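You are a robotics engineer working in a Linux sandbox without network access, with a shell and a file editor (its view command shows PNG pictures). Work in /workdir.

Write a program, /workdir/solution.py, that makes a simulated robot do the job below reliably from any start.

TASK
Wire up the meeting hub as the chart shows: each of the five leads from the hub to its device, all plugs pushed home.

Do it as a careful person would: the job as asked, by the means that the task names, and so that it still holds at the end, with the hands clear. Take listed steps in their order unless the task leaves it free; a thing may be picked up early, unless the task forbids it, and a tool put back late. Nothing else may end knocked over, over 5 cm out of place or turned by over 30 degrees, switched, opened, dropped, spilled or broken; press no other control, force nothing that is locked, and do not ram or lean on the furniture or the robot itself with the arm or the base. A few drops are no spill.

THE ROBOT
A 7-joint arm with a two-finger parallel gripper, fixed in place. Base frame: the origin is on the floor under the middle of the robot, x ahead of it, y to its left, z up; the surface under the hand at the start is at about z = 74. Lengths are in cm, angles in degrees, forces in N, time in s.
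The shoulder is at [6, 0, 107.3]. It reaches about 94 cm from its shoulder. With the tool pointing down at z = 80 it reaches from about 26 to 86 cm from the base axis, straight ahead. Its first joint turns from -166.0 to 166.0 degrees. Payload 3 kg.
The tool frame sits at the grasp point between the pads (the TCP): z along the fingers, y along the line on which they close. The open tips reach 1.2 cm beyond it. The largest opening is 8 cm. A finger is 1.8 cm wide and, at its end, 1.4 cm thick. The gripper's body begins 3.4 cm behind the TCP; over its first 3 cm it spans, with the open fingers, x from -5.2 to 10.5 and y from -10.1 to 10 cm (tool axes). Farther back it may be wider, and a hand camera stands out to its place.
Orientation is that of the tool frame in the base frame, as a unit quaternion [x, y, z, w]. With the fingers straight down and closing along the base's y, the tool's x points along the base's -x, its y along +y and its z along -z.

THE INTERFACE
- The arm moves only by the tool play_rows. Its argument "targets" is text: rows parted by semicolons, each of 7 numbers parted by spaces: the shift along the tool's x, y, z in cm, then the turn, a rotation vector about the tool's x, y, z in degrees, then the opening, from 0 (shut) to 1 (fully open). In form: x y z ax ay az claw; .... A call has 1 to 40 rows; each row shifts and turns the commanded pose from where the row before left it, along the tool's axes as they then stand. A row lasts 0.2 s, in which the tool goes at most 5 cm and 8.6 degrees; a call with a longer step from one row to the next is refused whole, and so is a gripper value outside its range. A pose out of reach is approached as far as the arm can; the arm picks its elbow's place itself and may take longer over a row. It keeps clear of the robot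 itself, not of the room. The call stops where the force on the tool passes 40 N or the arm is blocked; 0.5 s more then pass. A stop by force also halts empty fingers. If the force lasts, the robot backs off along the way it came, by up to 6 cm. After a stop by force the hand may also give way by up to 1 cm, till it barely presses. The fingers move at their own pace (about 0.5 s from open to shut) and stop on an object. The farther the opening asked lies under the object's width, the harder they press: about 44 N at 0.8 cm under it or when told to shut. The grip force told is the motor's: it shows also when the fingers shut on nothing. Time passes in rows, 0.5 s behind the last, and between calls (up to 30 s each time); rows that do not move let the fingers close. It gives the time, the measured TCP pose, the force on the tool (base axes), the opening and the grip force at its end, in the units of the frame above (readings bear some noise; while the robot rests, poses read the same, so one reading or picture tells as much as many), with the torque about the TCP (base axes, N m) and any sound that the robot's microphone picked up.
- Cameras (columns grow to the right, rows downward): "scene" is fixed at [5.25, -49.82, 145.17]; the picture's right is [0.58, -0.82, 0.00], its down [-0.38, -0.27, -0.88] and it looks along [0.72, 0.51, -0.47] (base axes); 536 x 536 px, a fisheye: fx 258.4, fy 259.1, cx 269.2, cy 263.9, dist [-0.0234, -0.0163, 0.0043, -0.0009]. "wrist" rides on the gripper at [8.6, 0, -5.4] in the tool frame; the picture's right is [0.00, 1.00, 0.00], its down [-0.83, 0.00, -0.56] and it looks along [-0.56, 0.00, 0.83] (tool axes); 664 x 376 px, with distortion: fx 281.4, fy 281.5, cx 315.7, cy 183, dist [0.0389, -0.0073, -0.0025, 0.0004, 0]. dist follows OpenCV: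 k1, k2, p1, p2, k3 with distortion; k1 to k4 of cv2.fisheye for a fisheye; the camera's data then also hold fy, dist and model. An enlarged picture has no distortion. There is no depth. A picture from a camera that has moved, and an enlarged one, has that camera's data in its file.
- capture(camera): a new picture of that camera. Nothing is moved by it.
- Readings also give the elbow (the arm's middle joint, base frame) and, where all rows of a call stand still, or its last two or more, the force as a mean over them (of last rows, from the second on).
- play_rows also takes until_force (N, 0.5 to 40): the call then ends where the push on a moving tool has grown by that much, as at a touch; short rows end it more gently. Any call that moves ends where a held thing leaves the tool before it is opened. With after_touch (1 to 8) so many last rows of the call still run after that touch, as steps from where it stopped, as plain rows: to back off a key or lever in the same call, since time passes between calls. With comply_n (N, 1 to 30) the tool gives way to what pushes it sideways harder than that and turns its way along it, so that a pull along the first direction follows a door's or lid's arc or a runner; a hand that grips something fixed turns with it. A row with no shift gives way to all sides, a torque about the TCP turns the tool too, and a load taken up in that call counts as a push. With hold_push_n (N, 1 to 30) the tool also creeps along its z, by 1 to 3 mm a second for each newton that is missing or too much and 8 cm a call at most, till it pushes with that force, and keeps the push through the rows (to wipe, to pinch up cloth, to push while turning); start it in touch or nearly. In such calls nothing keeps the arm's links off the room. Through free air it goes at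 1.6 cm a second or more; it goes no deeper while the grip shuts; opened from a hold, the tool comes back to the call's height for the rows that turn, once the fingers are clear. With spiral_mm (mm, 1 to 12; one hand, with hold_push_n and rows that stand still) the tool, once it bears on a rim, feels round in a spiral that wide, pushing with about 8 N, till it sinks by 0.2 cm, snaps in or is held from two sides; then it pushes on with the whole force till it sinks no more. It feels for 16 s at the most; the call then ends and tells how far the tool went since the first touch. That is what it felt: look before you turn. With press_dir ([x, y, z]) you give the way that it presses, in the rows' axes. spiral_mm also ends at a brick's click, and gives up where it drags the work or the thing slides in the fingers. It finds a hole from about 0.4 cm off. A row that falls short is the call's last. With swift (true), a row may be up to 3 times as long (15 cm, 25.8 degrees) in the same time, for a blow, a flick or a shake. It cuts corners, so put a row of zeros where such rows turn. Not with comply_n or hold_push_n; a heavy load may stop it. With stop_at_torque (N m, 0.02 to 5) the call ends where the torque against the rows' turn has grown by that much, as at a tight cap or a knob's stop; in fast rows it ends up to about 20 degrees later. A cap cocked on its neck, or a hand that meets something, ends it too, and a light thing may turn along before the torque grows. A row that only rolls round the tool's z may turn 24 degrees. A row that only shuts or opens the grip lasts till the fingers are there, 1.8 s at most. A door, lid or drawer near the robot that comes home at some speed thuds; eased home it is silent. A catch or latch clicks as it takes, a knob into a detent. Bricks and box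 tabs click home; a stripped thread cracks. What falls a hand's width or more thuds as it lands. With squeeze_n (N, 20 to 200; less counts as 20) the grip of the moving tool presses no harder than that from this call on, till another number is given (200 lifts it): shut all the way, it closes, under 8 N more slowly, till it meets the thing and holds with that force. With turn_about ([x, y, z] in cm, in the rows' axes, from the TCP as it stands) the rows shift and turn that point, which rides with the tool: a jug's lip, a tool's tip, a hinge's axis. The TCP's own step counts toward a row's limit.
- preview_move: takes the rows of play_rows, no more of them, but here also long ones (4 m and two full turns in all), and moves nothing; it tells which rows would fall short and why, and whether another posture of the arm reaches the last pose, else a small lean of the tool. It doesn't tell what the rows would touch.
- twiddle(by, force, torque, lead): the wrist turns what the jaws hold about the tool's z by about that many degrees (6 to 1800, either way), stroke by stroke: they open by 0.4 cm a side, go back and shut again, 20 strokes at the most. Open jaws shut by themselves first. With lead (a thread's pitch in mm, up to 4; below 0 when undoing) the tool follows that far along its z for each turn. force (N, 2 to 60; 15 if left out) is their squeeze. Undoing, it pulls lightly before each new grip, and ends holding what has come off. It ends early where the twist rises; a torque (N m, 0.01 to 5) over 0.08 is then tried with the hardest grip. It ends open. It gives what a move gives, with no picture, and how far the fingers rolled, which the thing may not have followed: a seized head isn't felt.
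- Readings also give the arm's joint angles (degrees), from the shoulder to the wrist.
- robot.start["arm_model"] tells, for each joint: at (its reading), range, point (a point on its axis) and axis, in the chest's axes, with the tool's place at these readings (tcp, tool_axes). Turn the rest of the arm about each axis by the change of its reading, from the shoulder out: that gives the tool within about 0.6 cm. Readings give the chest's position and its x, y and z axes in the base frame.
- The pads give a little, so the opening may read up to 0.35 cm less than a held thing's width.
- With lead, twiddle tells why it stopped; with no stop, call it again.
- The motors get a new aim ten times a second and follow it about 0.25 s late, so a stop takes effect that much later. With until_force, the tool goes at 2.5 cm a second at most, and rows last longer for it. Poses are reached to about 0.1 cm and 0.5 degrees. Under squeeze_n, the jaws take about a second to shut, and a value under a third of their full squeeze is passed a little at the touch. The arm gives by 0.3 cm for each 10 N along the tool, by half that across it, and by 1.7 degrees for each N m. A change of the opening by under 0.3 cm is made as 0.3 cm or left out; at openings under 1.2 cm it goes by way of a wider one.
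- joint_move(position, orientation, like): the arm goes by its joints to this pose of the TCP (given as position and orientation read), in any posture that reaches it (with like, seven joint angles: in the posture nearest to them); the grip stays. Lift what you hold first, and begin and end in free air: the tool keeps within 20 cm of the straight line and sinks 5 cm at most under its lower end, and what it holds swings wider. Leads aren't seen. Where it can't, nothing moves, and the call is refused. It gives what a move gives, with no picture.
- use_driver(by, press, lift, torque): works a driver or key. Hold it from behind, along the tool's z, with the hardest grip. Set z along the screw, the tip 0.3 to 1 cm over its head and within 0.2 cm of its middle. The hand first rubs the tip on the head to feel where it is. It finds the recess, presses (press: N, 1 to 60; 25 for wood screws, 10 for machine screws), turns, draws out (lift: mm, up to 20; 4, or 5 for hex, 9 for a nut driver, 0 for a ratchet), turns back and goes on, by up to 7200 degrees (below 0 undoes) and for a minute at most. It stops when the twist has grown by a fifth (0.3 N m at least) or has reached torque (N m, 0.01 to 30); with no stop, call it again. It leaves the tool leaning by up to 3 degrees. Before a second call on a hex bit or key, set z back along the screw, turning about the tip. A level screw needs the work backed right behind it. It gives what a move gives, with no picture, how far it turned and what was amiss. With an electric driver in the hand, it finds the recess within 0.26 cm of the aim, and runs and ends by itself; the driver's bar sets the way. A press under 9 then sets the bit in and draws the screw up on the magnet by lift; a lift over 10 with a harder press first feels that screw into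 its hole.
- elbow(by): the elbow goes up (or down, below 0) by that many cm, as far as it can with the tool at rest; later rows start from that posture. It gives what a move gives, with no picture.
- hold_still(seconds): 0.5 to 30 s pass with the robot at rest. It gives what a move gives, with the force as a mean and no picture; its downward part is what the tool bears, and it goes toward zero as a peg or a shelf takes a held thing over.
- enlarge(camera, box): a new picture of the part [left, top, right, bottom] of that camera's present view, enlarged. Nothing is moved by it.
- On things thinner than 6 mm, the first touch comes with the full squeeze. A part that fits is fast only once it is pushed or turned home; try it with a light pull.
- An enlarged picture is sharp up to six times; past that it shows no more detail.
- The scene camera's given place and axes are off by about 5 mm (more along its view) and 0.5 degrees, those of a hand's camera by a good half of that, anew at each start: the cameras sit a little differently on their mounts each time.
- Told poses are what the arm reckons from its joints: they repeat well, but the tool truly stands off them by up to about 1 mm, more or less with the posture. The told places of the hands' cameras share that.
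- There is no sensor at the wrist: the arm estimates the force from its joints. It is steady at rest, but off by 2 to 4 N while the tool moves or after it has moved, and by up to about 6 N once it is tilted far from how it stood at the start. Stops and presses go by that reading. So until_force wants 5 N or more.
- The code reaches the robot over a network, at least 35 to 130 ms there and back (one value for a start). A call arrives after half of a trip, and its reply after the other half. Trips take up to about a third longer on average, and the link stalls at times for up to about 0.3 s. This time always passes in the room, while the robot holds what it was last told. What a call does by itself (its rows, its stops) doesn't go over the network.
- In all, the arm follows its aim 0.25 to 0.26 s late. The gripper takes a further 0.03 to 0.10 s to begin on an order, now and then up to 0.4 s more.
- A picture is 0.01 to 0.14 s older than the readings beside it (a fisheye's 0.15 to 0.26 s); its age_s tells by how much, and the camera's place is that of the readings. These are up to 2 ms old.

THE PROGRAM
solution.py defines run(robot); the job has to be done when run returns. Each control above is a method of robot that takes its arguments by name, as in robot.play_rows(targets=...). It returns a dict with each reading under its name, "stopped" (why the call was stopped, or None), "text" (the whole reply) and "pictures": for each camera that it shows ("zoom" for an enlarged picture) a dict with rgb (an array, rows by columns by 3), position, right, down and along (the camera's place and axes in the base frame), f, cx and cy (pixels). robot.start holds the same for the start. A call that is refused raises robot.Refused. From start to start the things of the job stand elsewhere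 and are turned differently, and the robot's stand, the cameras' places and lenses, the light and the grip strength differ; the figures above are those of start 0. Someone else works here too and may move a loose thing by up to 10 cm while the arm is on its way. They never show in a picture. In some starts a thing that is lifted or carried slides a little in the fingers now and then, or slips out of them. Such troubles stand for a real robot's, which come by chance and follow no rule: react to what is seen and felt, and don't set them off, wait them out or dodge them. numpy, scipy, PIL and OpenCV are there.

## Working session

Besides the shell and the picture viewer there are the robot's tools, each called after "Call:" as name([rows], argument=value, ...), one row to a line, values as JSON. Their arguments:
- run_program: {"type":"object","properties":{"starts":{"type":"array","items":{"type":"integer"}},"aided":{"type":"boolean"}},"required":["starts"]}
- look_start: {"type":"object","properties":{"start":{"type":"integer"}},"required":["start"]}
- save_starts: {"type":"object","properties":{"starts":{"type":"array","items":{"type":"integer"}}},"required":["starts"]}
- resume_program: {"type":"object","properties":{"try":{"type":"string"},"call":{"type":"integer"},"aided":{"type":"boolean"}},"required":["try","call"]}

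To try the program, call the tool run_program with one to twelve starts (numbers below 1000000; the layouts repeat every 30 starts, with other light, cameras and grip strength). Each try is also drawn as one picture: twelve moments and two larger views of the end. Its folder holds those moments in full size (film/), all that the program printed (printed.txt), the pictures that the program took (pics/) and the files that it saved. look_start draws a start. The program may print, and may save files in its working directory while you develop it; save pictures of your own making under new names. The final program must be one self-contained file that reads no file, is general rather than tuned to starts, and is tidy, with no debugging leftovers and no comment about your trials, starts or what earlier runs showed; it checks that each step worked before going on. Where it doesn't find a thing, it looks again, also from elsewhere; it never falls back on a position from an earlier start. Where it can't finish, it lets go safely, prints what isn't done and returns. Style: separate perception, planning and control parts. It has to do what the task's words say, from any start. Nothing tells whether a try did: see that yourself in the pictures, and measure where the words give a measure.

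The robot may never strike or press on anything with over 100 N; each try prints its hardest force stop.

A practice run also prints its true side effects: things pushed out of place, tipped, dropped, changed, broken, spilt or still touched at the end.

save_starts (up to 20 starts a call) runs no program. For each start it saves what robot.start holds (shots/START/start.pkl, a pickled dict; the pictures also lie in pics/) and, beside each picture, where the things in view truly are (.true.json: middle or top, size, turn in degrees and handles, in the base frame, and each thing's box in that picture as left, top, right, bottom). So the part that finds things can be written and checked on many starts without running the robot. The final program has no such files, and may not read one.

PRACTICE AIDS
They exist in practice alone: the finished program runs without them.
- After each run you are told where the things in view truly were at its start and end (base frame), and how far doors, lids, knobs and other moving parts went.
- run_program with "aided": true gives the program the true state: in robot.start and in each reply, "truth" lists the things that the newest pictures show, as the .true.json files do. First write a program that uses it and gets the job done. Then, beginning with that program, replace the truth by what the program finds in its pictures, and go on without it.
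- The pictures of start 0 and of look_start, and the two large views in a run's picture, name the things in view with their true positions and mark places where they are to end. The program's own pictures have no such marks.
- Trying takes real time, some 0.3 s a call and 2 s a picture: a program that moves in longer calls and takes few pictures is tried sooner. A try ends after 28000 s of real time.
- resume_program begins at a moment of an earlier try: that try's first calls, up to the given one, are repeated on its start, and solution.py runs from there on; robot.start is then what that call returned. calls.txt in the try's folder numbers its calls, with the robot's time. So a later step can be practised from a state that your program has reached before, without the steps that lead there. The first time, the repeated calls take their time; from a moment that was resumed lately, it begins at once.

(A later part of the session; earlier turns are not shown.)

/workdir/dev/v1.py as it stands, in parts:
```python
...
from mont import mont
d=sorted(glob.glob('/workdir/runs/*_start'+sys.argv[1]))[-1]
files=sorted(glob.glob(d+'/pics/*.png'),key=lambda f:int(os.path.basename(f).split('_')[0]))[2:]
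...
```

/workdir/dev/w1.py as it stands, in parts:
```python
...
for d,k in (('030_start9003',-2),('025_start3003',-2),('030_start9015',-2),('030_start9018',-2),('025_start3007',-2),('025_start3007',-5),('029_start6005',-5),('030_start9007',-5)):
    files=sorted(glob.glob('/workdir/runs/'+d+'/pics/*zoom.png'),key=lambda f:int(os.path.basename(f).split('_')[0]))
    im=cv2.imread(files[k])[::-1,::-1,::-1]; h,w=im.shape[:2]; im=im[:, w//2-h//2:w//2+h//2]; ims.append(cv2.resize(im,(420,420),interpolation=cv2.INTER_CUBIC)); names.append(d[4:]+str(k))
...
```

Call:
run_program(starts=[18000,18005,18008,18009,18010,18011,18013,18015,18018,18019,18021,18024])

```text
start 18000: the program ran to its end; ended at 963 s after 609 calls; force stops 0; side effects: none; picture: runs/043_start18000/film.png
truly, at the start (base frame, cm): green lead middle [42.4, 36.7, 74.3]; green plug middle [56.7, 42.0, 74.6], turned -91.0 degrees; green plug middle [56.4, 31.0, 74.6], turned -91.0 degrees; red lead middle [47.8, 48.8, 74.3]; red plug middle [60.0, 57.6, 74.6], turned -74.0 degrees; red plug middle [63.0, 47.0, 74.6], turned -76.0 degrees; orange lead middle [37.2, 14.2, 74.3]; orange plug middle [51.0, 20.3, 74.6], turned -88.0 degrees; orange plug middle [51.5, 9.3, 74.6], turned -88.0 degrees; white lead middle [43.9, 29.2, 74.2]; white plug middle [56.8, 36.8, 74.5], turned -81.0 degrees; white plug middle [58.4, 25.9, 74.5], turned -81.0 degrees; yellow lead middle [36.8, -6.7, 74.3]; yellow plug middle [49.9, 0.9, 74.6], turned -81.0 degrees; yellow plug middle [51.6, -9.9, 74.6], turned -81.0 degrees
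truly, at the end (base frame, cm): green lead middle [49.5, 42.8, 75.3]; green plug middle [61.9, 57.4, 77.2], turned -88.0 degrees; green plug middle [61.9, 28.8, 77.2], turned -90.0 degrees; red lead middle [48.3, 33.9, 75.4]; red plug middle [61.9, 42.5, 77.2], turned -90.0 degrees; red plug middle [61.9, 24.4, 77.2], turned -90.0 degrees; orange lead middle [48.3, 10.6, 75.4]; orange plug middle [61.9, 20.0, 77.2], turned -90.0 degrees; orange plug middle [61.9, 0.5, 77.2], turned -90.0 degrees; white lead middle [49.0, 2.8, 75.3]; white plug middle [61.7, 15.6, 77.2], turned -90.0 degrees; white plug middle [61.6, -10.0, 77.2], turned -91.0 degrees; yellow lead middle [50.2, -5.1, 75.3]; yellow plug middle [61.9, 11.2, 77.2], turned -90.0 degrees; yellow plug middle [61.8, -21.2, 77.2], turned -90.0 degrees; sticky note pad middle [83.2, -19.0, 74.5], turned -86.0 degrees
All ten plugs are home.

start 18005: the program ran to its end; ended at 1053 s after 657 calls; force stops 0; side effects: none; picture: runs/043_start18005/film.png
truly, at the start (base frame, cm): green lead middle [44.6, 39.6, 74.4]; green plug middle [59.8, 42.8, 74.6], turned -96.0 degrees; green plug middle [57.3, 32.2, 74.6], turned -98.0 degrees; red lead middle [31.3, 46.5, 74.0]; red plug middle [46.6, 46.1, 74.6], turned -72.0 degrees; orange lead middle [41.2, 0.1, 74.3]; orange plug middle [51.3, 11.4, 74.6], turned -63.0 degrees; orange plug middle [56.3, 1.6, 74.6], turned -63.0 degrees; white lead middle [40.2, 28.6, 74.3]; white plug middle [54.2, 27.9, 74.5], turned -120.0 degrees; white plug middle [51.1, 17.3, 74.5], turned -114.0 degrees; yellow lead middle [38.4, -16.1, 74.3]; yellow plug middle [51.4, -8.4, 74.6], turned -81.0 degrees; yellow plug middle [53.1, -19.2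, 74.6], turned -81.0 degrees
truly, at the end (base frame, cm): green lead middle [50.7, 43.9, 75.1]; red lead middle [54.7, 31.9, 75.8]; orange lead middle [48.4, 9.8, 75.1]; orange plug middle [61.9, 0.5, 77.2], turned -90.0 degrees; white lead middle [49.2, 3.2, 75.4]; white plug middle [61.6, 15.6, 77.3], turned -90.0 degrees; white plug middle [61.6, -10.0, 77.2], turned -91.0 degrees; yellow lead middle [50.2, -4.9, 75.4]; yellow plug middle [61.8, 11.2, 77.2], turned -90.0 degrees; yellow plug middle [61.8, -21.2, 77.2], turned -91.0 degrees; sticky note pad middle [83.2, -19.0, 74.5], turned -86.0 degrees; sticky note pad middle [83.2, -30.0, 74.5], turned -97.0 degrees; sticky note pad middle [93.2, -19.0, 74.5], turned -93.0 degrees; sticky note pad middle [93.2, -30.0, 74.5], turned -84.0 degrees
All ten plugs are home.

start 18008: the program ran to its end; ended at 1043 s after 662 calls; force stops 0; side effects: none; picture: runs/043_start18008/film.png
truly, at the start (base frame, cm): green lead middle [19.6, 44.3, 74.4]; red lead middle [6.7, 65.8, 74.3]; orange lead middle [49.9, 32.5, 74.3]; orange plug middle [57.3, 45.7, 74.6], turned -50.0 degrees; orange plug middle [64.3, 37.3, 74.6], turned -50.0 degrees; white lead middle [29.6, 41.0, 74.2]; yellow lead middle [47.1, 15.6, 74.3]; yellow plug middle [46.9, 30.7, 74.7], turned -20.0 degrees; yellow plug middle [57.2, 26.8, 74.6], turned -20.0 degrees
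truly, at the end (base frame, cm): green lead middle [22.2, 61.9, 75.3]; red lead middle [28.3, 54.1, 75.3]; orange lead middle [44.8, 38.3, 75.2]; orange plug middle [61.1, 40.6, 77.2], turned -45.0 degrees; white lead middle [49.5, 34.2, 75.5]; white plug middle [50.2, 51.1, 77.2], turned -45.0 degrees; white plug middle [68.3, 33.0, 77.2], turned -45.0 degrees; yellow lead middle [56.8, 28.4, 75.4]; yellow plug middle [53.5, 48.1, 77.2], turned -45.0 degrees; yellow plug middle [76.4, 25.2, 77.2], turned -45.0 degrees; sticky note pad middle [89.9, 41.9, 74.5], turned -41.0 degrees; sticky note pad middle [97.7, 34.1, 74.5], turned -52.0 degrees; sticky note pad middle [97.0, 49.0, 74.5], turned -48.0 degrees; sticky note pad middle [104.8, 41.2, 74.5], turned -39.0 degrees
All ten plugs are home.

start 18009: the program ran to its end; ended at 818 s after 545 calls; force stops 0; side effects: none; picture: runs/043_start18009/film.png
truly, at the start (base frame, cm): green lead middle [34.9, 26.5, 74.3]; green plug middle [48.9, 32.3, 74.6], turned -89.0 degrees; green plug middle [49.2, 21.3, 74.6], turned -89.0 degrees; red lead middle [26.9, 36.0, 74.1]; red plug middle [41.4, 40.3, 74.6], turned -95.0 degrees; red plug middle [40.5, 29.3, 74.6], turned -95.0 degrees; orange lead middle [37.1, -1.7, 74.3]; orange plug middle [48.1, 8.9, 74.6], turned -66.0 degrees; orange plug middle [52.2, -1.6, 74.6], turned -69.0 degrees; white lead middle [34.7, 11.4, 74.3]; white plug middle [50.4, 13.7, 74.5], turned -104.0 degrees; white plug middle [45.7, 1.8, 74.5], turned -103.0 degrees; yellow lead middle [35.1, -22.3, 74.3]; yellow plug middle [50.2, -21.8, 74.6], turned -109.0 degrees; yellow plug middle [46.5, -32.2, 74.6], turned -109.0 degrees
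truly, at the end (base frame, cm): green lead middle [44.5, 33.5, 75.4]; green plug middle [56.9, 47.5, 77.2], turned -90.0 degrees; green plug middle [56.9, 18.8, 77.2], turned -90.0 degrees; red lead middle [43.3, 22.8, 75.2]; red plug middle [56.9, 32.5, 77.2], turned -90.0 degrees; red plug middle [56.9, 14.4, 77.2], turned -90.0 degrees; orange lead middle [43.4, 0.0, 75.2]; orange plug middle [56.9, 10.0, 77.2], turned -90.0 degrees; orange plug middle [56.9, -9.5, 77.2], turned -90.0 degrees; white lead middle [44.0, -7.5, 75.5]; white plug middle [56.6, 5.6, 77.2], turned -90.0 degrees; white plug middle [56.6, -20.0, 77.2], turned -92.0 degrees; yellow lead middle [45.2, -15.1, 75.4]; yellow plug middle [56.8, 1.2, 77.2], turned -90.0 degrees; yellow plug middle [56.8, -31.2, 77.2], turned -90.0 degrees; sticky note pad middle [78.2, -29.0, 74.5], turned -86.0 degrees
All ten plugs are home.

start 18010: the program ran to its end; ended at 795 s after 521 calls; force stops 0; side effects: none; picture: runs/043_start18010/film.png
truly, at the start (base frame, cm): green lead middle [39.7, 37.6, 74.4]; green plug middle [55.0, 37.3, 74.6], turned -113.0 degrees; green plug middle [50.7, 27.8, 74.6], turned -110.0 degrees; red lead middle [38.8, 41.5, 74.3]; red plug middle [47.5, 52.8, 74.6], turned -69.0 degrees; red plug middle [54.3, 44.3, 74.6], turned -56.0 degrees; orange lead middle [39.5, -1.2, 74.3]; orange plug middle [54.1, 2.8, 74.6], turned -96.0 degrees; orange plug middle [52.9, -8.2, 74.6], turned -96.0 degrees; white lead middle [40.7, 15.0, 74.2]; white plug middle [54.8, 19.8, 74.5], turned -93.0 degrees; white plug middle [54.2, 8.8, 74.5], turned -93.0 degrees; yellow lead middle [31.0, -8.5, 74.0]; yellow plug middle [45.6, -5.5, 74.6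], turned -100.0 degrees; yellow plug middle [43.9, -16.4, 74.6], turned -99.0 degrees
truly, at the end (base frame, cm): green lead middle [49.8, 36.6, 75.4]; green plug middle [61.9, 52.5, 77.2], turned -90.0 degrees; green plug middle [61.9, 23.8, 77.2], turned -90.0 degrees; red lead middle [48.7, 30.6, 75.4]; red plug middle [61.9, 37.5, 77.2], turned -90.0 degrees; red plug middle [61.9, 19.4, 77.2], turned -91.0 degrees; orange lead middle [48.7, 3.4, 75.3]; orange plug middle [61.9, 15.0, 77.2], turned -90.0 degrees; orange plug middle [61.9, -4.5, 77.2], turned -90.0 degrees; white lead middle [49.1, -0.9, 75.4]; white plug middle [61.6, 10.6, 77.2], turned -90.0 degrees; white plug middle [61.6, -15.0, 77.2], turned -91.0 degrees; yellow lead middle [50.2, -10.1, 75.5]; yellow plug middle [61.8, 6.2, 77.2], turned -90.0 degrees; yellow plug middle [61.8, -26.2, 77.2], turned -90.0 degrees; sticky note pad middle [83.2, -24.0, 74.5], turned -86.0 degrees
All ten plugs are home.

start 18011: the program ran to its end; ended at 781 s after 536 calls; force stops 1, the hardest at 40 N; side effects: none; picture: runs/043_start18011/film.png
truly, at the start (base frame, cm): green lead middle [26.1, 45.9, 74.3]; green plug middle [30.9, 60.3, 74.6], turned -40.0 degrees; green plug middle [39.4, 53.3, 74.6], turned -40.0 degrees; red lead middle [12.6, 52.6, 74.3]; red plug middle [10.3, 67.5, 74.6], turned -12.0 degrees; red plug middle [21.0, 65.2, 74.6], turned -12.0 degrees; orange lead middle [52.8, 20.1, 74.3]; orange plug middle [54.3, 35.2, 74.6], turned -27.0 degrees; orange plug middle [64.1, 30.3, 74.6], turned -27.0 degrees; white lead middle [35.9, 31.1, 74.2]; white plug middle [38.0, 45.8, 74.5], turned -30.0 degrees; white plug middle [47.6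, 40.4, 74.5], turned -30.0 degrees; yellow lead middle [53.0, 11.6, 74.4]; yellow plug middle [64.4, 21.5, 74.7], turned -68.0 degrees; yellow plug middle [68.1, 11.2, 74.6], turned -71.0 degrees
truly, at the end (base frame, cm): green lead middle [23.0, 54.2, 75.3]; green plug middle [41.1, 53.5, 77.2], turned -45.0 degrees; red lead middle [26.5, 49.9, 75.4]; red plug middle [31.4, 63.2, 77.2], turned -45.0 degrees; red plug middle [44.2, 50.4, 77.2], turned -45.0 degrees; orange lead middle [44.8, 30.7, 75.2]; orange plug middle [47.3, 47.3, 77.2], turned -45.0 degrees; orange plug middle [61.1, 33.5, 77.1], turned -45.0 degrees; white lead middle [50.5, 25.9, 75.4]; white plug middle [50.2, 44.0, 77.2], turned -45.0 degrees; white plug middle [68.3, 25.9, 77.2], turned -45.0 degrees; yellow lead middle [56.6, 21.5, 75.3]; yellow plug middle [53.5, 41.1, 77.2], turned -45.0 degrees; yellow plug middle [76.4, 18.2, 77.2], turned -46.0 degrees; sticky note pad middle [89.9, 34.8, 74.5], turned -41.0 degrees; sticky note pad middle [97.7, 27.0, 74.5], turned -52.0 degrees
All ten plugs are home.

start 18013: the program ran to its end; ended at 842 s after 545 calls; force stops 0; side effects: none; picture: runs/043_start18013/film.png
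truly, at the start (base frame, cm): green lead middle [26.5, 38.8, 74.3]; green plug middle [30.0, 53.6, 74.6], turned -36.0 degrees; green plug middle [39.0, 47.3, 74.6], turned -39.0 degrees; red lead middle [16.2, 60.4, 74.3]; red plug middle [22.6, 74.1, 74.6], turned -46.0 degrees; red plug middle [30.2, 66.1, 74.6], turned -46.0 degrees; orange lead middle [49.3, 27.5, 74.3]; orange plug middle [52.3, 41.6, 74.6], turned -27.0 degrees; orange plug middle [62.1, 36.6, 74.6], turned -27.0 degrees; white lead middle [34.2, 43.5, 74.2]; white plug middle [41.5, 56.7, 74.5], turned -50.0 degrees; white plug middle [48.2, 48.0, 74.5], turned -48.0 degrees; yellow lead middle [40.4, 17.0, 73.9]; yellow plug middle [46.6, 30.8, 74.6], turned -46.0 degrees; yellow plug middle [54.3, 22.9, 74.6], turned -46.0 degrees
truly, at the end (base frame, cm): green lead middle [23.0, 61.3, 75.5]; green plug middle [20.8, 80.9, 77.2], turned -45.0 degrees; green plug middle [41.1, 60.6, 77.2], turned -45.0 degrees; red lead middle [26.7, 56.8, 75.2]; red plug middle [31.4, 70.3, 77.2], turned -45.0 degrees; red plug middle [44.2, 57.5, 77.2], turned -46.0 degrees; orange lead middle [45.1, 37.7, 75.0]; orange plug middle [47.3, 54.4, 77.2], turned -45.0 degrees; orange plug middle [61.1, 40.6, 77.2], turned -45.0 degrees; white lead middle [50.3, 33.0, 75.4]; white plug middle [50.3, 51.0, 77.2], turned -44.0 degrees; white plug middle [68.3, 33.0, 77.2], turned -45.0 degrees; yellow lead middle [56.9, 28.3, 75.5]; yellow plug middle [53.5, 48.1, 77.2], turned -45.0 degrees; yellow plug middle [76.4, 25.2, 77.2], turned -45.0 degrees; sticky note pad middle [89.9, 41.9, 74.5], turned -41.0 degrees
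All ten plugs are home.

start 18015: the program ran to its end; ended at 900 s after 589 calls; force stops 0; side effects: none; picture: runs/043_start18015/film.png
truly, at the start (base frame, cm): green lead middle [23.1, 47.1, 74.5]; green plug middle [29.8, 59.8, 74.6], turned -42.0 degrees; green plug middle [38.0, 52.4, 74.6], turned -43.0 degrees; red lead middle [-4.9, 67.4, 74.3]; red plug middle [5.0, 78.9, 74.6], turned -62.0 degrees; red plug middle [10.1, 69.2, 74.6], turned -62.0 degrees; orange lead middle [21.7, 34.7, 74.3]; orange plug middle [32.8, 44.9, 74.6], turned -69.0 degrees; orange plug middle [36.8, 34.7, 74.6], turned -67.0 degrees; white lead middle [28.8, 40.0, 74.2]; white plug middle [33.0, 54.5, 74.5], turned -44.0 degrees; white plug middle [41.5, 47.4, 74.5], turned -40.0 degrees; yellow lead middle [56.3, 13.5, 74.3]; yellow plug middle [53.4, 28.3, 74.6], turned -10.0 degrees; yellow plug middle [64.3, 26.4, 74.6], turned -10.0 degrees
truly, at the end (base frame, cm): green lead middle [16.4, 61.5, 75.2]; green plug middle [13.7, 80.9, 77.2], turned -45.0 degrees; green plug middle [34.0, 60.6, 77.2], turned -45.0 degrees; red lead middle [19.7, 56.9, 75.2]; red plug middle [24.3, 70.3, 77.2], turned -45.0 degrees; red plug middle [37.1, 57.5, 77.2], turned -45.0 degrees; orange lead middle [37.9, 37.6, 75.2]; orange plug middle [40.2, 54.4, 77.2], turned -45.0 degrees; orange plug middle [54.0, 40.6, 77.2], turned -45.0 degrees; white lead middle [43.3, 33.0, 75.6]; white plug middle [43.1, 51.1, 77.2], turned -45.0 degrees; white plug middle [61.3, 33.0, 77.2], turned -45.0 degrees; yellow lead middle [49.7, 28.4, 75.4]; yellow plug middle [46.4, 48.1, 77.2], turned -45.0 degrees; yellow plug middle [69.3, 25.2, 77.2],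 turned -45.0 degrees; sticky note pad middle [82.9, 41.9, 74.5], turned -41.0 degrees
All ten plugs are home.

start 18018: the program ran to its end; ended at 901 s after 594 calls; force stops 0; side effects: none; picture: runs/043_start18018/film.png
truly, at the start (base frame, cm): green lead middle [8.9, 52.7, 74.3]; green plug middle [18.1, 64.8, 74.6], turned -59.0 degrees; green plug middle [23.9, 55.4, 74.6], turned -59.0 degrees; red lead middle [-3.8, 72.7, 74.3]; red plug middle [7.3, 83.0, 74.6], turned -68.0 degrees; red plug middle [11.3, 72.8, 74.6], turned -68.0 degrees; orange lead middle [34.8, 31.7, 74.3]; orange plug middle [46.9, 40.9, 74.6], turned -74.0 degrees; orange plug middle [49.8, 30.3, 74.6], turned -75.0 degrees; white lead middle [29.1, 39.9, 74.3]; white plug middle [32.8, 54.2, 74.5], turned -35.0 degrees; white plug middle [41.8, 47.9, 74.5], turned -35.0 degrees; yellow lead middle [52.3, 15.5, 74.3]; yellow plug middle [60.2, 28.3, 74.6], turned -53.0 degrees; yellow plug middle [66.8, 19.5, 74.6], turned -53.0 degrees
truly, at the end (base frame, cm): green lead middle [15.3, 61.7, 75.3]; green plug middle [13.7, 80.9, 77.2], turned -45.0 degrees; green plug middle [34.0, 60.6, 77.2], turned -45.0 degrees; red lead middle [21.7, 53.8, 75.4]; red plug middle [24.3, 70.3, 77.2], turned -45.0 degrees; red plug middle [37.1, 57.5, 77.2], turned -45.0 degrees; orange lead middle [41.2, 37.9, 75.6]; orange plug middle [40.2, 54.4, 77.2], turned -45.0 degrees; orange plug middle [54.0, 40.6, 77.2], turned -45.0 degrees; white lead middle [42.8, 37.4, 75.6]; white plug middle [43.1, 51.1, 77.2], turned -45.0 degrees; white plug middle [61.2, 33.0, 77.2], turned -46.0 degrees; yellow lead middle [49.3, 28.8, 75.4]; yellow plug middle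 [46.4, 48.1, 77.2], turned -45.0 degrees; yellow plug middle [69.3, 25.2, 77.2], turned -46.0 degrees; sticky note pad middle [82.9, 41.9, 74.5], turned -41.0 degrees
All ten plugs are home.

start 18019: the program ran to its end; ended at 1211 s after 744 calls; force stops 0; side effects: none; picture: runs/043_start18019/film.png
truly, at the start (base frame, cm): green lead middle [36.5, 25.5, 74.3]; green plug middle [51.4, 23.0, 74.6], turned -121.0 degrees; green plug middle [45.8, 13.5, 74.6], turned -120.0 degrees; red lead middle [44.3, 28.4, 74.5]; red plug middle [54.7, 38.0, 74.6], turned -60.0 degrees; red plug middle [60.1, 28.5, 74.6], turned -60.0 degrees; orange lead middle [42.1, -10.7, 74.3]; orange plug middle [55.5, -3.7, 74.6], turned -84.0 degrees; orange plug middle [56.7, -14.6, 74.6], turned -84.0 degrees; white lead middle [40.3, 14.9, 74.2]; white plug middle [54.8, 17.6, 74.5], turned -102.0 degrees; white plug middle [53.0, 6.7, 74.5], turned -101.0 degrees; yellow lead middle [40.1, -29.9, 74.3]; yellow plug middle [55.2, -28.5, 74.6], turned -106.0 degrees; yellow plug middle [52.1, -39.1, 74.6], turned -106.0 degrees; wiring chart middle [83.3, -6.7, 87.3], turned -92.0 degrees
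truly, at the end (base frame, cm): green lead middle [44.6, 23.4, 75.3]; green plug middle [56.9, 37.5, 77.2], turned -90.0 degrees; green plug middle [56.9, 8.8, 77.2], turned -90.0 degrees; red lead middle [43.9, 12.7, 76.8]; red plug middle [56.9, 22.5, 77.1], turned 90.0 degrees; orange lead middle [43.4, -9.5, 75.2]; orange plug middle [56.9, -19.5, 77.2], turned -90.0 degrees; white lead middle [44.1, -16.9, 75.4]; white plug middle [56.6, -4.4, 77.2], turned -90.0 degrees; white plug middle [56.6, -30.0, 77.2], turned -90.0 degrees; yellow lead middle [45.2, -25.0, 75.4]; yellow plug middle [56.8, -8.8, 77.2], turned -89.0 degrees; yellow plug middle [56.8, -41.2, 77.2], turned -91.0 degrees; sticky note pad middle [78.2, -39.0, 74.5], turned -86.0 degrees; sticky note pad middle [78.2, -50.0, 74.5], turned -97.0 degrees; sticky note pad middle [88.2, -39.0, 74.5], turned -93.0 degrees
Trouble with the white lead at its device: the held thing left the tool
All ten plugs are home.

start 18021: the program ran to its end; ended at 765 s after 517 calls; force stops 0; side effects: none; picture: runs/043_start18021/film.png
truly, at the start (base frame, cm): green lead middle [45.9, 32.0, 74.3]; green plug middle [60.2, 36.8, 74.6], turned -93.0 degrees; green plug middle [59.7, 25.8, 74.6], turned -93.0 degrees; red lead middle [44.2, 52.9, 74.2]; red plug middle [59.4, 53.9, 74.6], turned -107.0 degrees; red plug middle [56.1, 43.4, 74.6], turned -107.0 degrees; orange lead middle [53.3, -0.8, 74.3]; orange plug middle [68.1, 2.9, 74.6], turned -98.0 degrees; orange plug middle [66.6, -8.0, 74.6], turned -98.0 degrees; white lead middle [50.0, 12.2, 74.2]; white plug middle [61.4, 21.9, 74.5], turned -71.0 degrees; white plug middle [64.9, 11.4, 74.5], turned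 -71.0 degrees; yellow lead middle [43.6, -1.1, 74.3]; yellow plug middle [58.3, -4.6, 74.6], turned -125.0 degrees
truly, at the end (base frame, cm): green lead middle [59.5, 37.8, 75.3]; green plug middle [71.9, 52.5, 77.2], turned -90.0 degrees; green plug middle [71.9, 23.8, 77.2], turned -90.0 degrees; red lead middle [58.2, 28.7, 75.4]; red plug middle [71.9, 37.5, 77.2], turned -90.0 degrees; red plug middle [71.9, 19.4, 77.2], turned -90.0 degrees; orange lead middle [58.8, 3.3, 75.2]; orange plug middle [71.9, 15.0, 77.2], turned -90.0 degrees; orange plug middle [71.9, -4.5, 77.2], turned -90.0 degrees; white lead middle [59.1, -1.0, 75.6]; white plug middle [71.6, 10.6, 77.2], turned -90.0 degrees; white plug middle [71.6, -15.0, 77.2], turned -91.0 degrees; yellow lead middle [60.2, -10.0, 75.4]; yellow plug middle [71.8, 6.2, 77.2], turned -91.0 degrees; yellow plug middle [71.8, -26.2, 77.2], turned -91.0 degrees; sticky note pad middle [93.2, -24.0, 74.5], turned -86.0 degrees
All ten plugs are home.

start 18024: the program ran to its end; ended at 774 s after 511 calls; force stops 0; side effects: none; picture: runs/043_start18024/film.png
truly, at the start (base frame, cm): green lead middle [51.2, 35.1, 74.4]; green plug middle [66.1, 37.3, 74.6], turned -103.0 degrees; green plug middle [63.8, 26.7, 74.6], turned -106.0 degrees; red lead middle [50.6, 38.9, 74.5]; red plug middle [59.8, 52.2, 74.6], turned -51.0 degrees; red plug middle [64.7, 41.3, 74.7], turned -51.0 degrees; orange lead middle [54.7, 8.3, 74.3]; orange plug middle [68.3, 14.9, 74.6], turned -85.0 degrees; orange plug middle [69.2, 3.9, 74.6], turned -85.0 degrees; white lead middle [52.5, 24.2, 74.3]; white plug middle [66.8, 20.7, 74.5], turned -120.0 degrees; white plug middle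 [60.6, 11.6, 74.5], turned -126.0 degrees; yellow lead middle [51.8, -13.3, 74.3]; yellow plug middle [66.8, -15.4, 74.6], turned -119.0 degrees; yellow plug middle [61.4, -25.0, 74.6], turned -119.0 degrees
truly, at the end (base frame, cm): green lead middle [59.5, 37.9, 75.3]; green plug middle [71.9, 52.5, 77.2], turned -90.0 degrees; green plug middle [71.9, 23.8, 77.2], turned -90.0 degrees; red lead middle [58.2, 27.9, 75.4]; red plug middle [71.9, 37.5, 77.2], turned -90.0 degrees; red plug middle [71.9, 19.4, 77.2], turned -90.0 degrees; orange lead middle [58.5, 3.9, 75.2]; orange plug middle [71.9, 15.0, 77.2], turned -90.0 degrees; orange plug middle [71.9, -4.5, 77.2], turned -90.0 degrees; white lead middle [59.0, -2.4, 75.5]; white plug middle [71.6, 10.6, 77.2], turned -90.0 degrees; white plug middle [71.6, -15.0, 77.2], turned -90.0 degrees; yellow lead middle [60.2, -10.1, 75.4]; yellow plug middle [71.8, 6.2, 77.2], turned -90.0 degrees; yellow plug middle [71.8, -26.2, 77.2], turned -91.0 degrees; sticky note pad middle [93.2, -24.0, 74.5], turned -86.0 degrees
All ten plugs are home.
```

```bash
cd /workdir; cat dev/last2.py; sed -n 440,560p src/g_job.py; ls runs/043_start18005/pics | sort -n | tail -24 | tr '\n' ' '; tail -25 runs/043_start18005/calls.txt | cut -c1-100
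```

```text
# last2.py start first last scale left right: cropped survey maps
from lib import *
ims=[];names=[]
r=Run(sys.argv[1]); sc=float(sys.argv[4]); a,b=int(sys.argv[5]),int(sys.argv[6])
for l in [l for l in r.notes if ' END ' in l][int(sys.argv[2]):int(sys.argv[3])]:
    c=int(l[1:].split()[0]); t=r.table(c); im=np.ascontiguousarray(draw_map(t)); p = np.array(nums(l.split('[')[2])[:3])
    cv2.circle(im, tuple(map(int,map_px(t,p))), 30, (255,0,255), 2)
    ims.append(cv2.resize(im[:,a:b],None,fx=sc,fy=sc,interpolation=cv2.INTER_AREA)); names.append('%d'%c)
mont(ims,'/workdir/tmp/m.png',int(1750/((b-a)*sc)),names)
        if grasps and grasps[0].cost < COVERED_COST:
            cost = grasps[0].cost + 5 * sum(burial(end, other) for other in ends)
        else:
            cost = (-1 if end.place[0] > -6 else 5) + 2 * self.attempts[end.socket]
        begun = any(s.filled for s in self.sockets if s.colour == end.socket.colour)
        return (cost + 2.5 * self.setbacks[end.socket] - (end.socket.kind is not JACK)
                - 2 * max(burial(other, end) for other in ends)
                + end.journey / (-25 if begun else 25))

    def choose_end(self, table, ends):
        """The end to deal with next."""
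        tangle = Tangle(table, self.sockets, ends)
        options = [(self.effort(table, end, ends) + tangle.plugging_cost(end), end) for end in ends]
        for end in ends:
            grasps = plug_grasps(table, end, MOVING_HOLDS)
            way = grasps and tangle.uncrossing(
                end, free_spots(table, self.sockets, end.socket, end.place))
            if way:
                options.append((grasps[0].cost + way[1] + 4 * self.attempts[end.socket],
                                replace(end, detour=way[0])))
        note('tangle', ' '.join('%s<%s%s' % (a[0], b[0], ''.join('+' if s > 0 else '-' for s in p)) for (a, b), p in tangle.passes.items() if p), '|', ' '.join('%s%s%s %.1f' % (e.socket.colour[0], 'DH'[e.socket.on_hub], '' if e.detour is None else e.detour[:2].round(), c) for c, e in sorted(options, key=lambda o: o[0])))
        return min(options, key=lambda option: option[0])[1]

    def misgiving(self, socket, grasp):
        """A cost for taking hold of a lead where that has not helped before."""
        radius = 1.0 if grasp.hold else 3.0
        return sum(5 * np.exp(-np.sum((grasp.pose.at - earlier.pose.at) ** 2) / radius ** 2)
                   for owner, earlier in self.tried if owner is socket)

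    def choose_step(self, table, end, ends):
        """The best thing to do for an end, and its grasp."""
        deadlock = min(max(burial(end, other) for other in ends),
                       max(burial(other, end) for other in ends)) / self.attempts[end.socket]
        holds = end.socket.holds if end.detour is None else ()
        drags = cord_drags(table, self.sockets, end, self.arm.linkage.chest.at)
        ways = [(partial(self.plug_in, end), 4 * deadlock, plug_grasps(table, end, holds)),
                (partial(self.move_plug, table, end), 3, plug_grasps(table, end, MOVING_HOLDS)),
                (self.drag_clear, 3, drags)]
        ways += [(partial(self.unplug, table, s), 14 + unplugging_cost(table, end, s),
                  [seated_grasp(s)]) for s in self.sockets if s.filled]
        options = [(cost + grasp.cost + self.misgiving(end.socket, grasp), step, grasp)
                   for step, cost, grasps in ways for grasp in grasps]
        out_of_reach = Counter()
        for cost, step, grasp in sorted(options, key=lambda option: option[0]):
            if cost < self.HOPELESS and out_of_reach[grasp.hold] < (4 if grasp.hold else 20):
                if self.arm.can_reach(at_height(grasp.pose, CARRY_HEIGHT),
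                                      [grasp.pose, *grasp.onward]):
                    note('step', getattr(step, 'func', step).__name__, '%.1f %.1f open %.1f gap %.1f back %d' % (cost, grasp.cost, grasp.opening, grasp.gap, grasp.slide_back), grasp.hold, grasp.pose.at.round(1), grasp.goal and grasp.goal.at.round(1), sum(out_of_reach.values()))
                    return step, grasp
                out_of_reach[grasp.hold] += 1
        raise Trouble("neither its plug nor its cord can be taken")

    def work_on(self, table, end, ends):
        """Plug an end in, or else free it."""
        socket = end.socket
        self.attempts[socket] += 1
        try:
            end = self.look_closely(table, end)
            note('END', end.socket, end.place.round(1), end.plug and round(end.plug.heading), ''.join('01'[s.filled] for s in self.sockets))
            step, grasp = self.choose_step(table, end, ends)
            self.tried.append((socket, grasp))
            step(grasp)
            self.rise()
        except Trouble as trouble:
            print(f"Trouble with {socket}: {trouble}")
            note('TROUBLE', trouble)
            self.setbacks[socket] += 1
            if self.holding and self.holding.hold and self.arm.width > CORD_WIDTH:
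                self.put_down(table, socket)
            self.stand_clear()

    def play_round(self):
        """Deal with one loose end. Tells whether all plugs were seen to be home."""
        last_look = all(s.filled for s in self.sockets)
        for socket in self.sockets:
            if last_look or socket in self.doubtful:
                self.check(socket)
        if all(s.filled for s in self.sockets):
            return last_look
        for shift in (0, 8, -8):
            table = self.survey(shift)
            ends = loose_ends(table, self.sockets)
            if ends:
                self.work_on(table, self.choose_end(table, ends), ends)
                return False
        self.doubtful = set(self.sockets)
        raise Trouble("no loose end is in sight")

    def wire_up(self):
        failures_in_a_row = 0
        for _ in range(self.MOST_ROUNDS):
            try:
                if self.play_round():
                    return
                failures_in_a_row = 0
            except Trouble as trouble:
                print(f"Trouble: {trouble}")
                note('TROUBLE', trouble)
                self.stand_clear()
                failures_in_a_row += 1
                if failures_in_a_row > 3:
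                    return

    def stand_clear(self):
        """Let go, and rise so high that no cord can hang on the hand."""
        self.release()
        self.rise(ROW_HEIGHT + 5)


def run(robot):
    job = Job(robot)
    try:
        job.learn_wiring()
        job.wire_up()
        job.stand_clear()
    except Trouble as trouble:
        print(f"Stopped: {trouble}")
    undone = [str(socket) for socket in job.sockets if not socket.filled]
    if not any(socket.colour for socket in job.sockets):
        print("Not done: no lead is plugged in.")
    else:
675_zoom.json 675_zoom.png 676_zoom.json 676_zoom.png 691_zoom.json 691_zoom.png 695_zoom.json 695_zoom.png 697_zoom.json 697_zoom.png 699_zoom.json 699_zoom.png 701_zoom.json 701_zoom.png 704_zoom.json 704_zoom.png 706_zoom.json 706_zoom.png 708_zoom.json 708_zoom.png 710_zoom.json 710_zoom.png 712_zoom.json 712_zoom.png 633 1034.8 s joint_move
634 1035.8 s joint_move
635 1035.8 s enlarge
636 1037.1 s joint_move
637 1039.0 s joint_move
638 1040.0 s joint_move
639 1040.0 s enlarge
640 1041.7 s joint_move
641 1041.8 s enlarge
642 1042.8 s joint_move
643 1042.9 s enlarge
644 1044.1 s joint_move
645 1044.1 s enlarge
646 1045.2 s joint_move
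647 1045.2 s enlarge
648 1046.2 s joint_move
649 1046.2 s enlarge
650 1047.4 s joint_move
651 1047.5 s enlarge
652 1048.8 s joint_move
653 1048.9 s enlarge
654 1050.1 s joint_move
655 1050.1 s enlarge
656 1051.7 s play_rows
657 1053.5 s play_rows
```

View /workdir/runs/043_start18019/film.png

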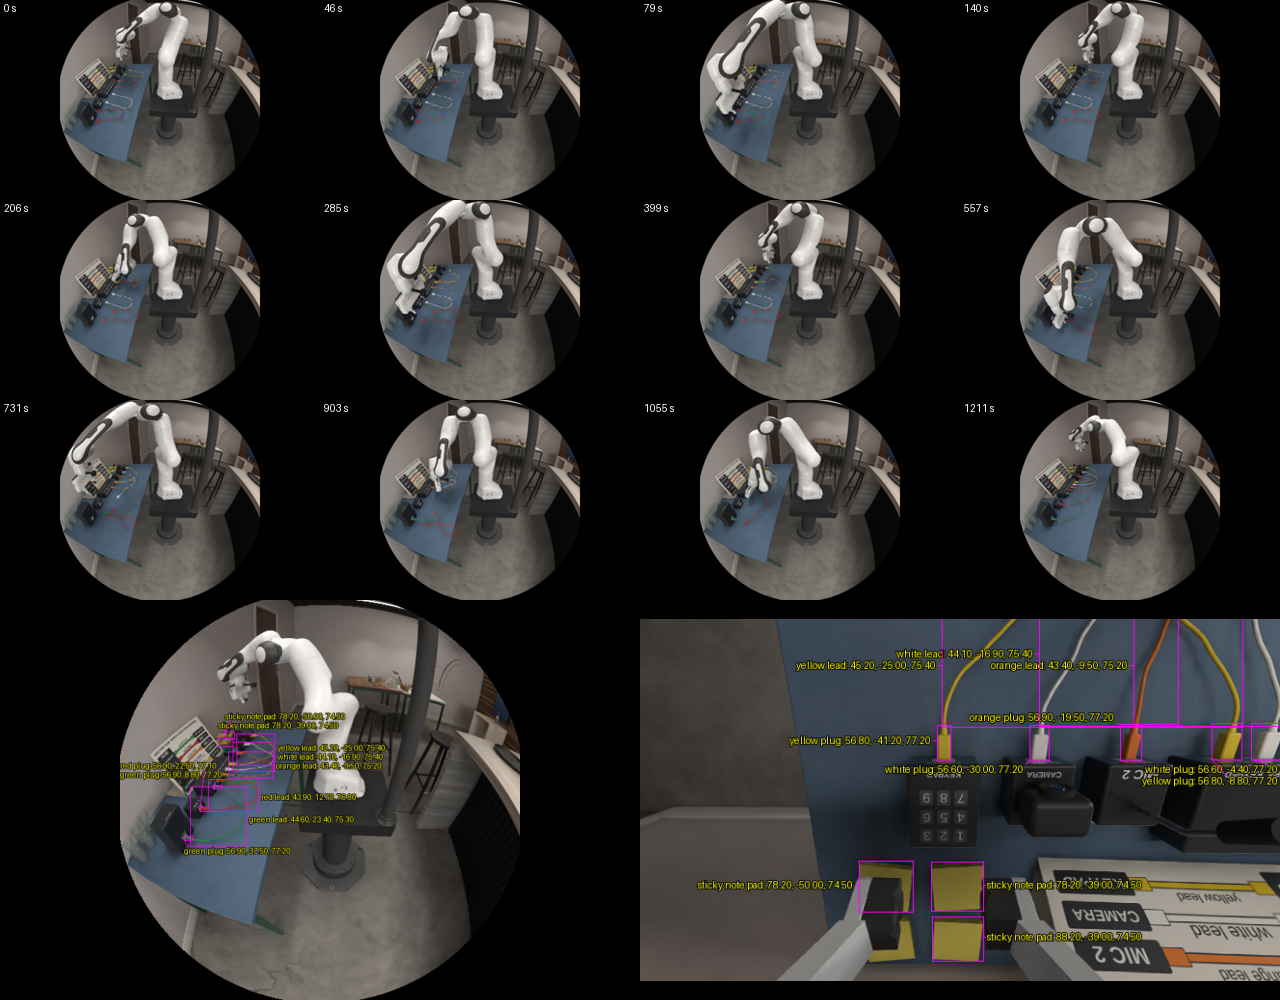

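```bash
cd /workdir; cat > dev/last3.py <<'E'
import sys,glob,os,cv2,numpy as np
rows=[]
for s in sys.argv[1:]:
    d=sorted(glob.glob('/workdir/runs/*_start'+s))[-1]
    fs=sorted(glob.glob(d+'/pics/*zoom.png'),key=lambda f:int(os.path.basename(f).split('_')[0]))[-10:]
    ims=[]
    for f in fs:
        im=cv2.imread(f); h,w=im.shape[:2]; im=im[int(h*.02):int(h*.9),int(w*.25):int(w*.75)]; ims.append(cv2.resize(im,(185,int(185*im.shape[0]/im.shape[1]))))
    H=min(i.shape[0] for i in ims); r=np.ascontiguousarray(np.hstack([i[:H] for i in ims])); cv2.putText(r,s,(3,18),0,.6,(0,255,255),2); rows.append(r)
cv2.imwrite('/workdir/tmp/m.png',np.vstack(rows))
E
python dev/last3.py 18005 18008 18011 18019; grep -n -i "stopped\|left the tool\|thud" runs/043_start18011/replies.txt | grep -v "stopped: None\|until_force\|touch" | cut -c1-330 | head -8; echo; grep -n -i "left the tool\|thud" runs/04[23]_*/replies.txt | cut -c1-420
```

```text
grep: runs/043_start18011/replies.txt: No such file or directory
grep: runs/04[23]_*/replies.txt: No such file or directory
```

View /workdir/tmp/m.png

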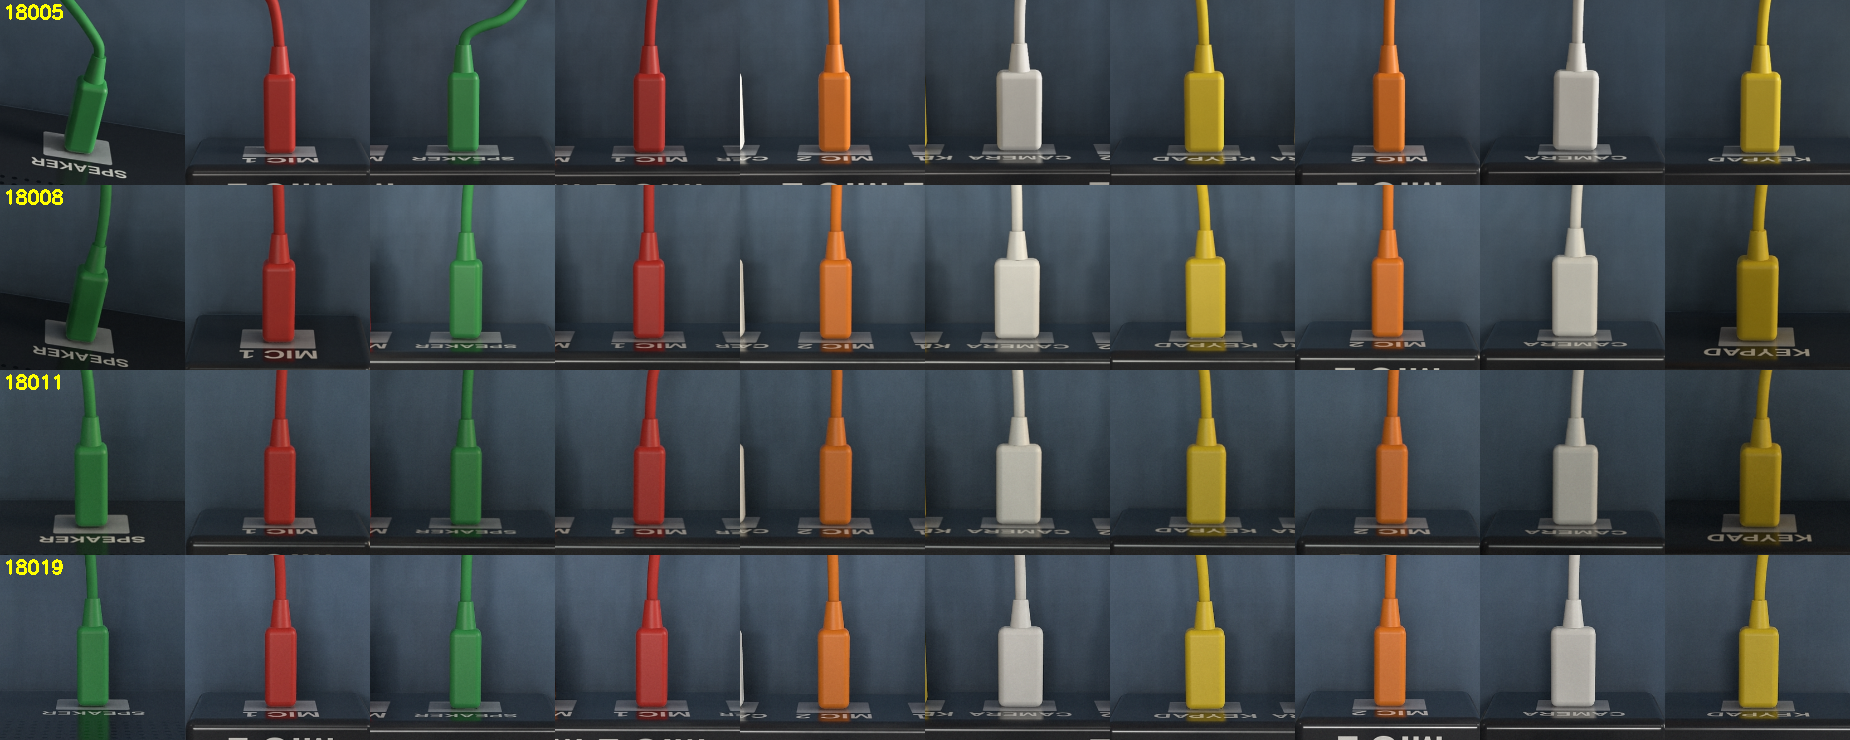

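```bash
cd /workdir; cmp solution.py tmp/final_v26.py && echo same; grep -n -i -E "note\(|open\(|pickle|truth|imwrite|imread|debug|TODO|start [0-9]|earlier run|\bos\.|sleep" solution.py; grep -n "print(" solution.py; sed -n 1,21p solution.py; grep -n "^# [A-Z]" solution.py; grep -o "#.*" solution.py | grep -v "====" | cut -c1-95 | head -90; cat runs/04[23]_*/printed.txt | sort | uniq -c
```

```text
same
2047:            print(f"Trouble with {socket}: {trouble}")
2078:                print(f"Trouble: {trouble}")
2097:        print(f"Stopped: {trouble}")
2100:        print("Not done: no lead is plugged in.")
2102:        print(f"Not done: {', '.join(undone)}." if undone else "All ten plugs are home.")
"""Wire up the meeting hub as its chart shows.

Lengths are in cm, angles in degrees, forces in N. Once the row of sockets has been found, all
poses are in the bench frame: x into the sockets (0 on their faces), y to the left, z up from
the table top.

Parts: geometry, perception, planning, control, and the job that ties them together.
"""
from collections import Counter, defaultdict
from contextlib import suppress
from dataclasses import dataclass, field, replace
from functools import partial
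from itertools import combinations, product

import cv2
import numpy as np
from scipy import ndimage
from scipy.optimize import least_squares, linear_sum_assignment, minimize
from scipy.spatial import ConvexHull, KDTree
from scipy.spatial.transform import Rotation

55:# Geometry
195:# Perception: sockets, camera mount and chart
472:# Perception: leads and plugs
775:# Planning
806:# The hand may stand over the low hub, but has to keep before a device.
1405:# Control
1564:# The job
# length of the metal tip
# width and height of the socket's hole
# a plug's moulded body
# the light plate round a socket
# above the table
# in the base frame, roughly
# Geometry
# Perception: sockets, camera mount and chart
# Perception: leads and plugs
# of the plane that the pictures are laid on
# so far from a seated plug, its cord hangs higher than a loose plug
# how far from the side each cell was seen
# the leads where they are above the table
# Planning
# no device is taller
# of the TCP; clears plugs that lie about or sit in their sockets
# beyond the TCP
# a finger's thickness at the sockets' height when it touches the table
# from the robot's axis, with the hand upright
# of lifting a plug over another lead, as planned ahead
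# of taking a plug from under a cord; it is better drawn out first
# in the tool frame
# of the hand, with the plug level
# of the TCP behind the front of the plug's body
# The hand may stand over the low hub, but has to keep before a device.
# of the lead that the chart gives it
# where it belongs
# None where the plug is hidden
# where it is to be laid first, to come off another lead
# between the fingers and the table; 0 is a light touch
# how far to draw a plug back before it is lifted
# of a plug
# where a cord is to be drawn
# of the first joint; beyond it the elbow comes near the robot's body
# for two leads, the sides of the first's passes under
# Control
# the bench frame in the base frame
# the true camera in the told camera's axes
# the commanded pose
# the commanded opening
# The job
# no step is tried that costs more
# a plug that has not snapped in stands out by more
# for each socket, how often its end was worked on
# and how often that failed
# the grasps made so far, each with its socket
# sockets that a failed attempt may have left a plug in
# sockets whose plug has sat askew in the fingers
# the grasp by which something is in the fingers
# where the fingers last felt the table
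# ---- getting to know the bench
# ---- looking at the leads
# ---- taking and letting go
# ---- plugging in
# ---- freeing a plug that can't be taken as it lies
# ---- the order of things
     14 All ten plugs are home.
      1 Trouble with the white lead at its device: the held thing left the tool
```

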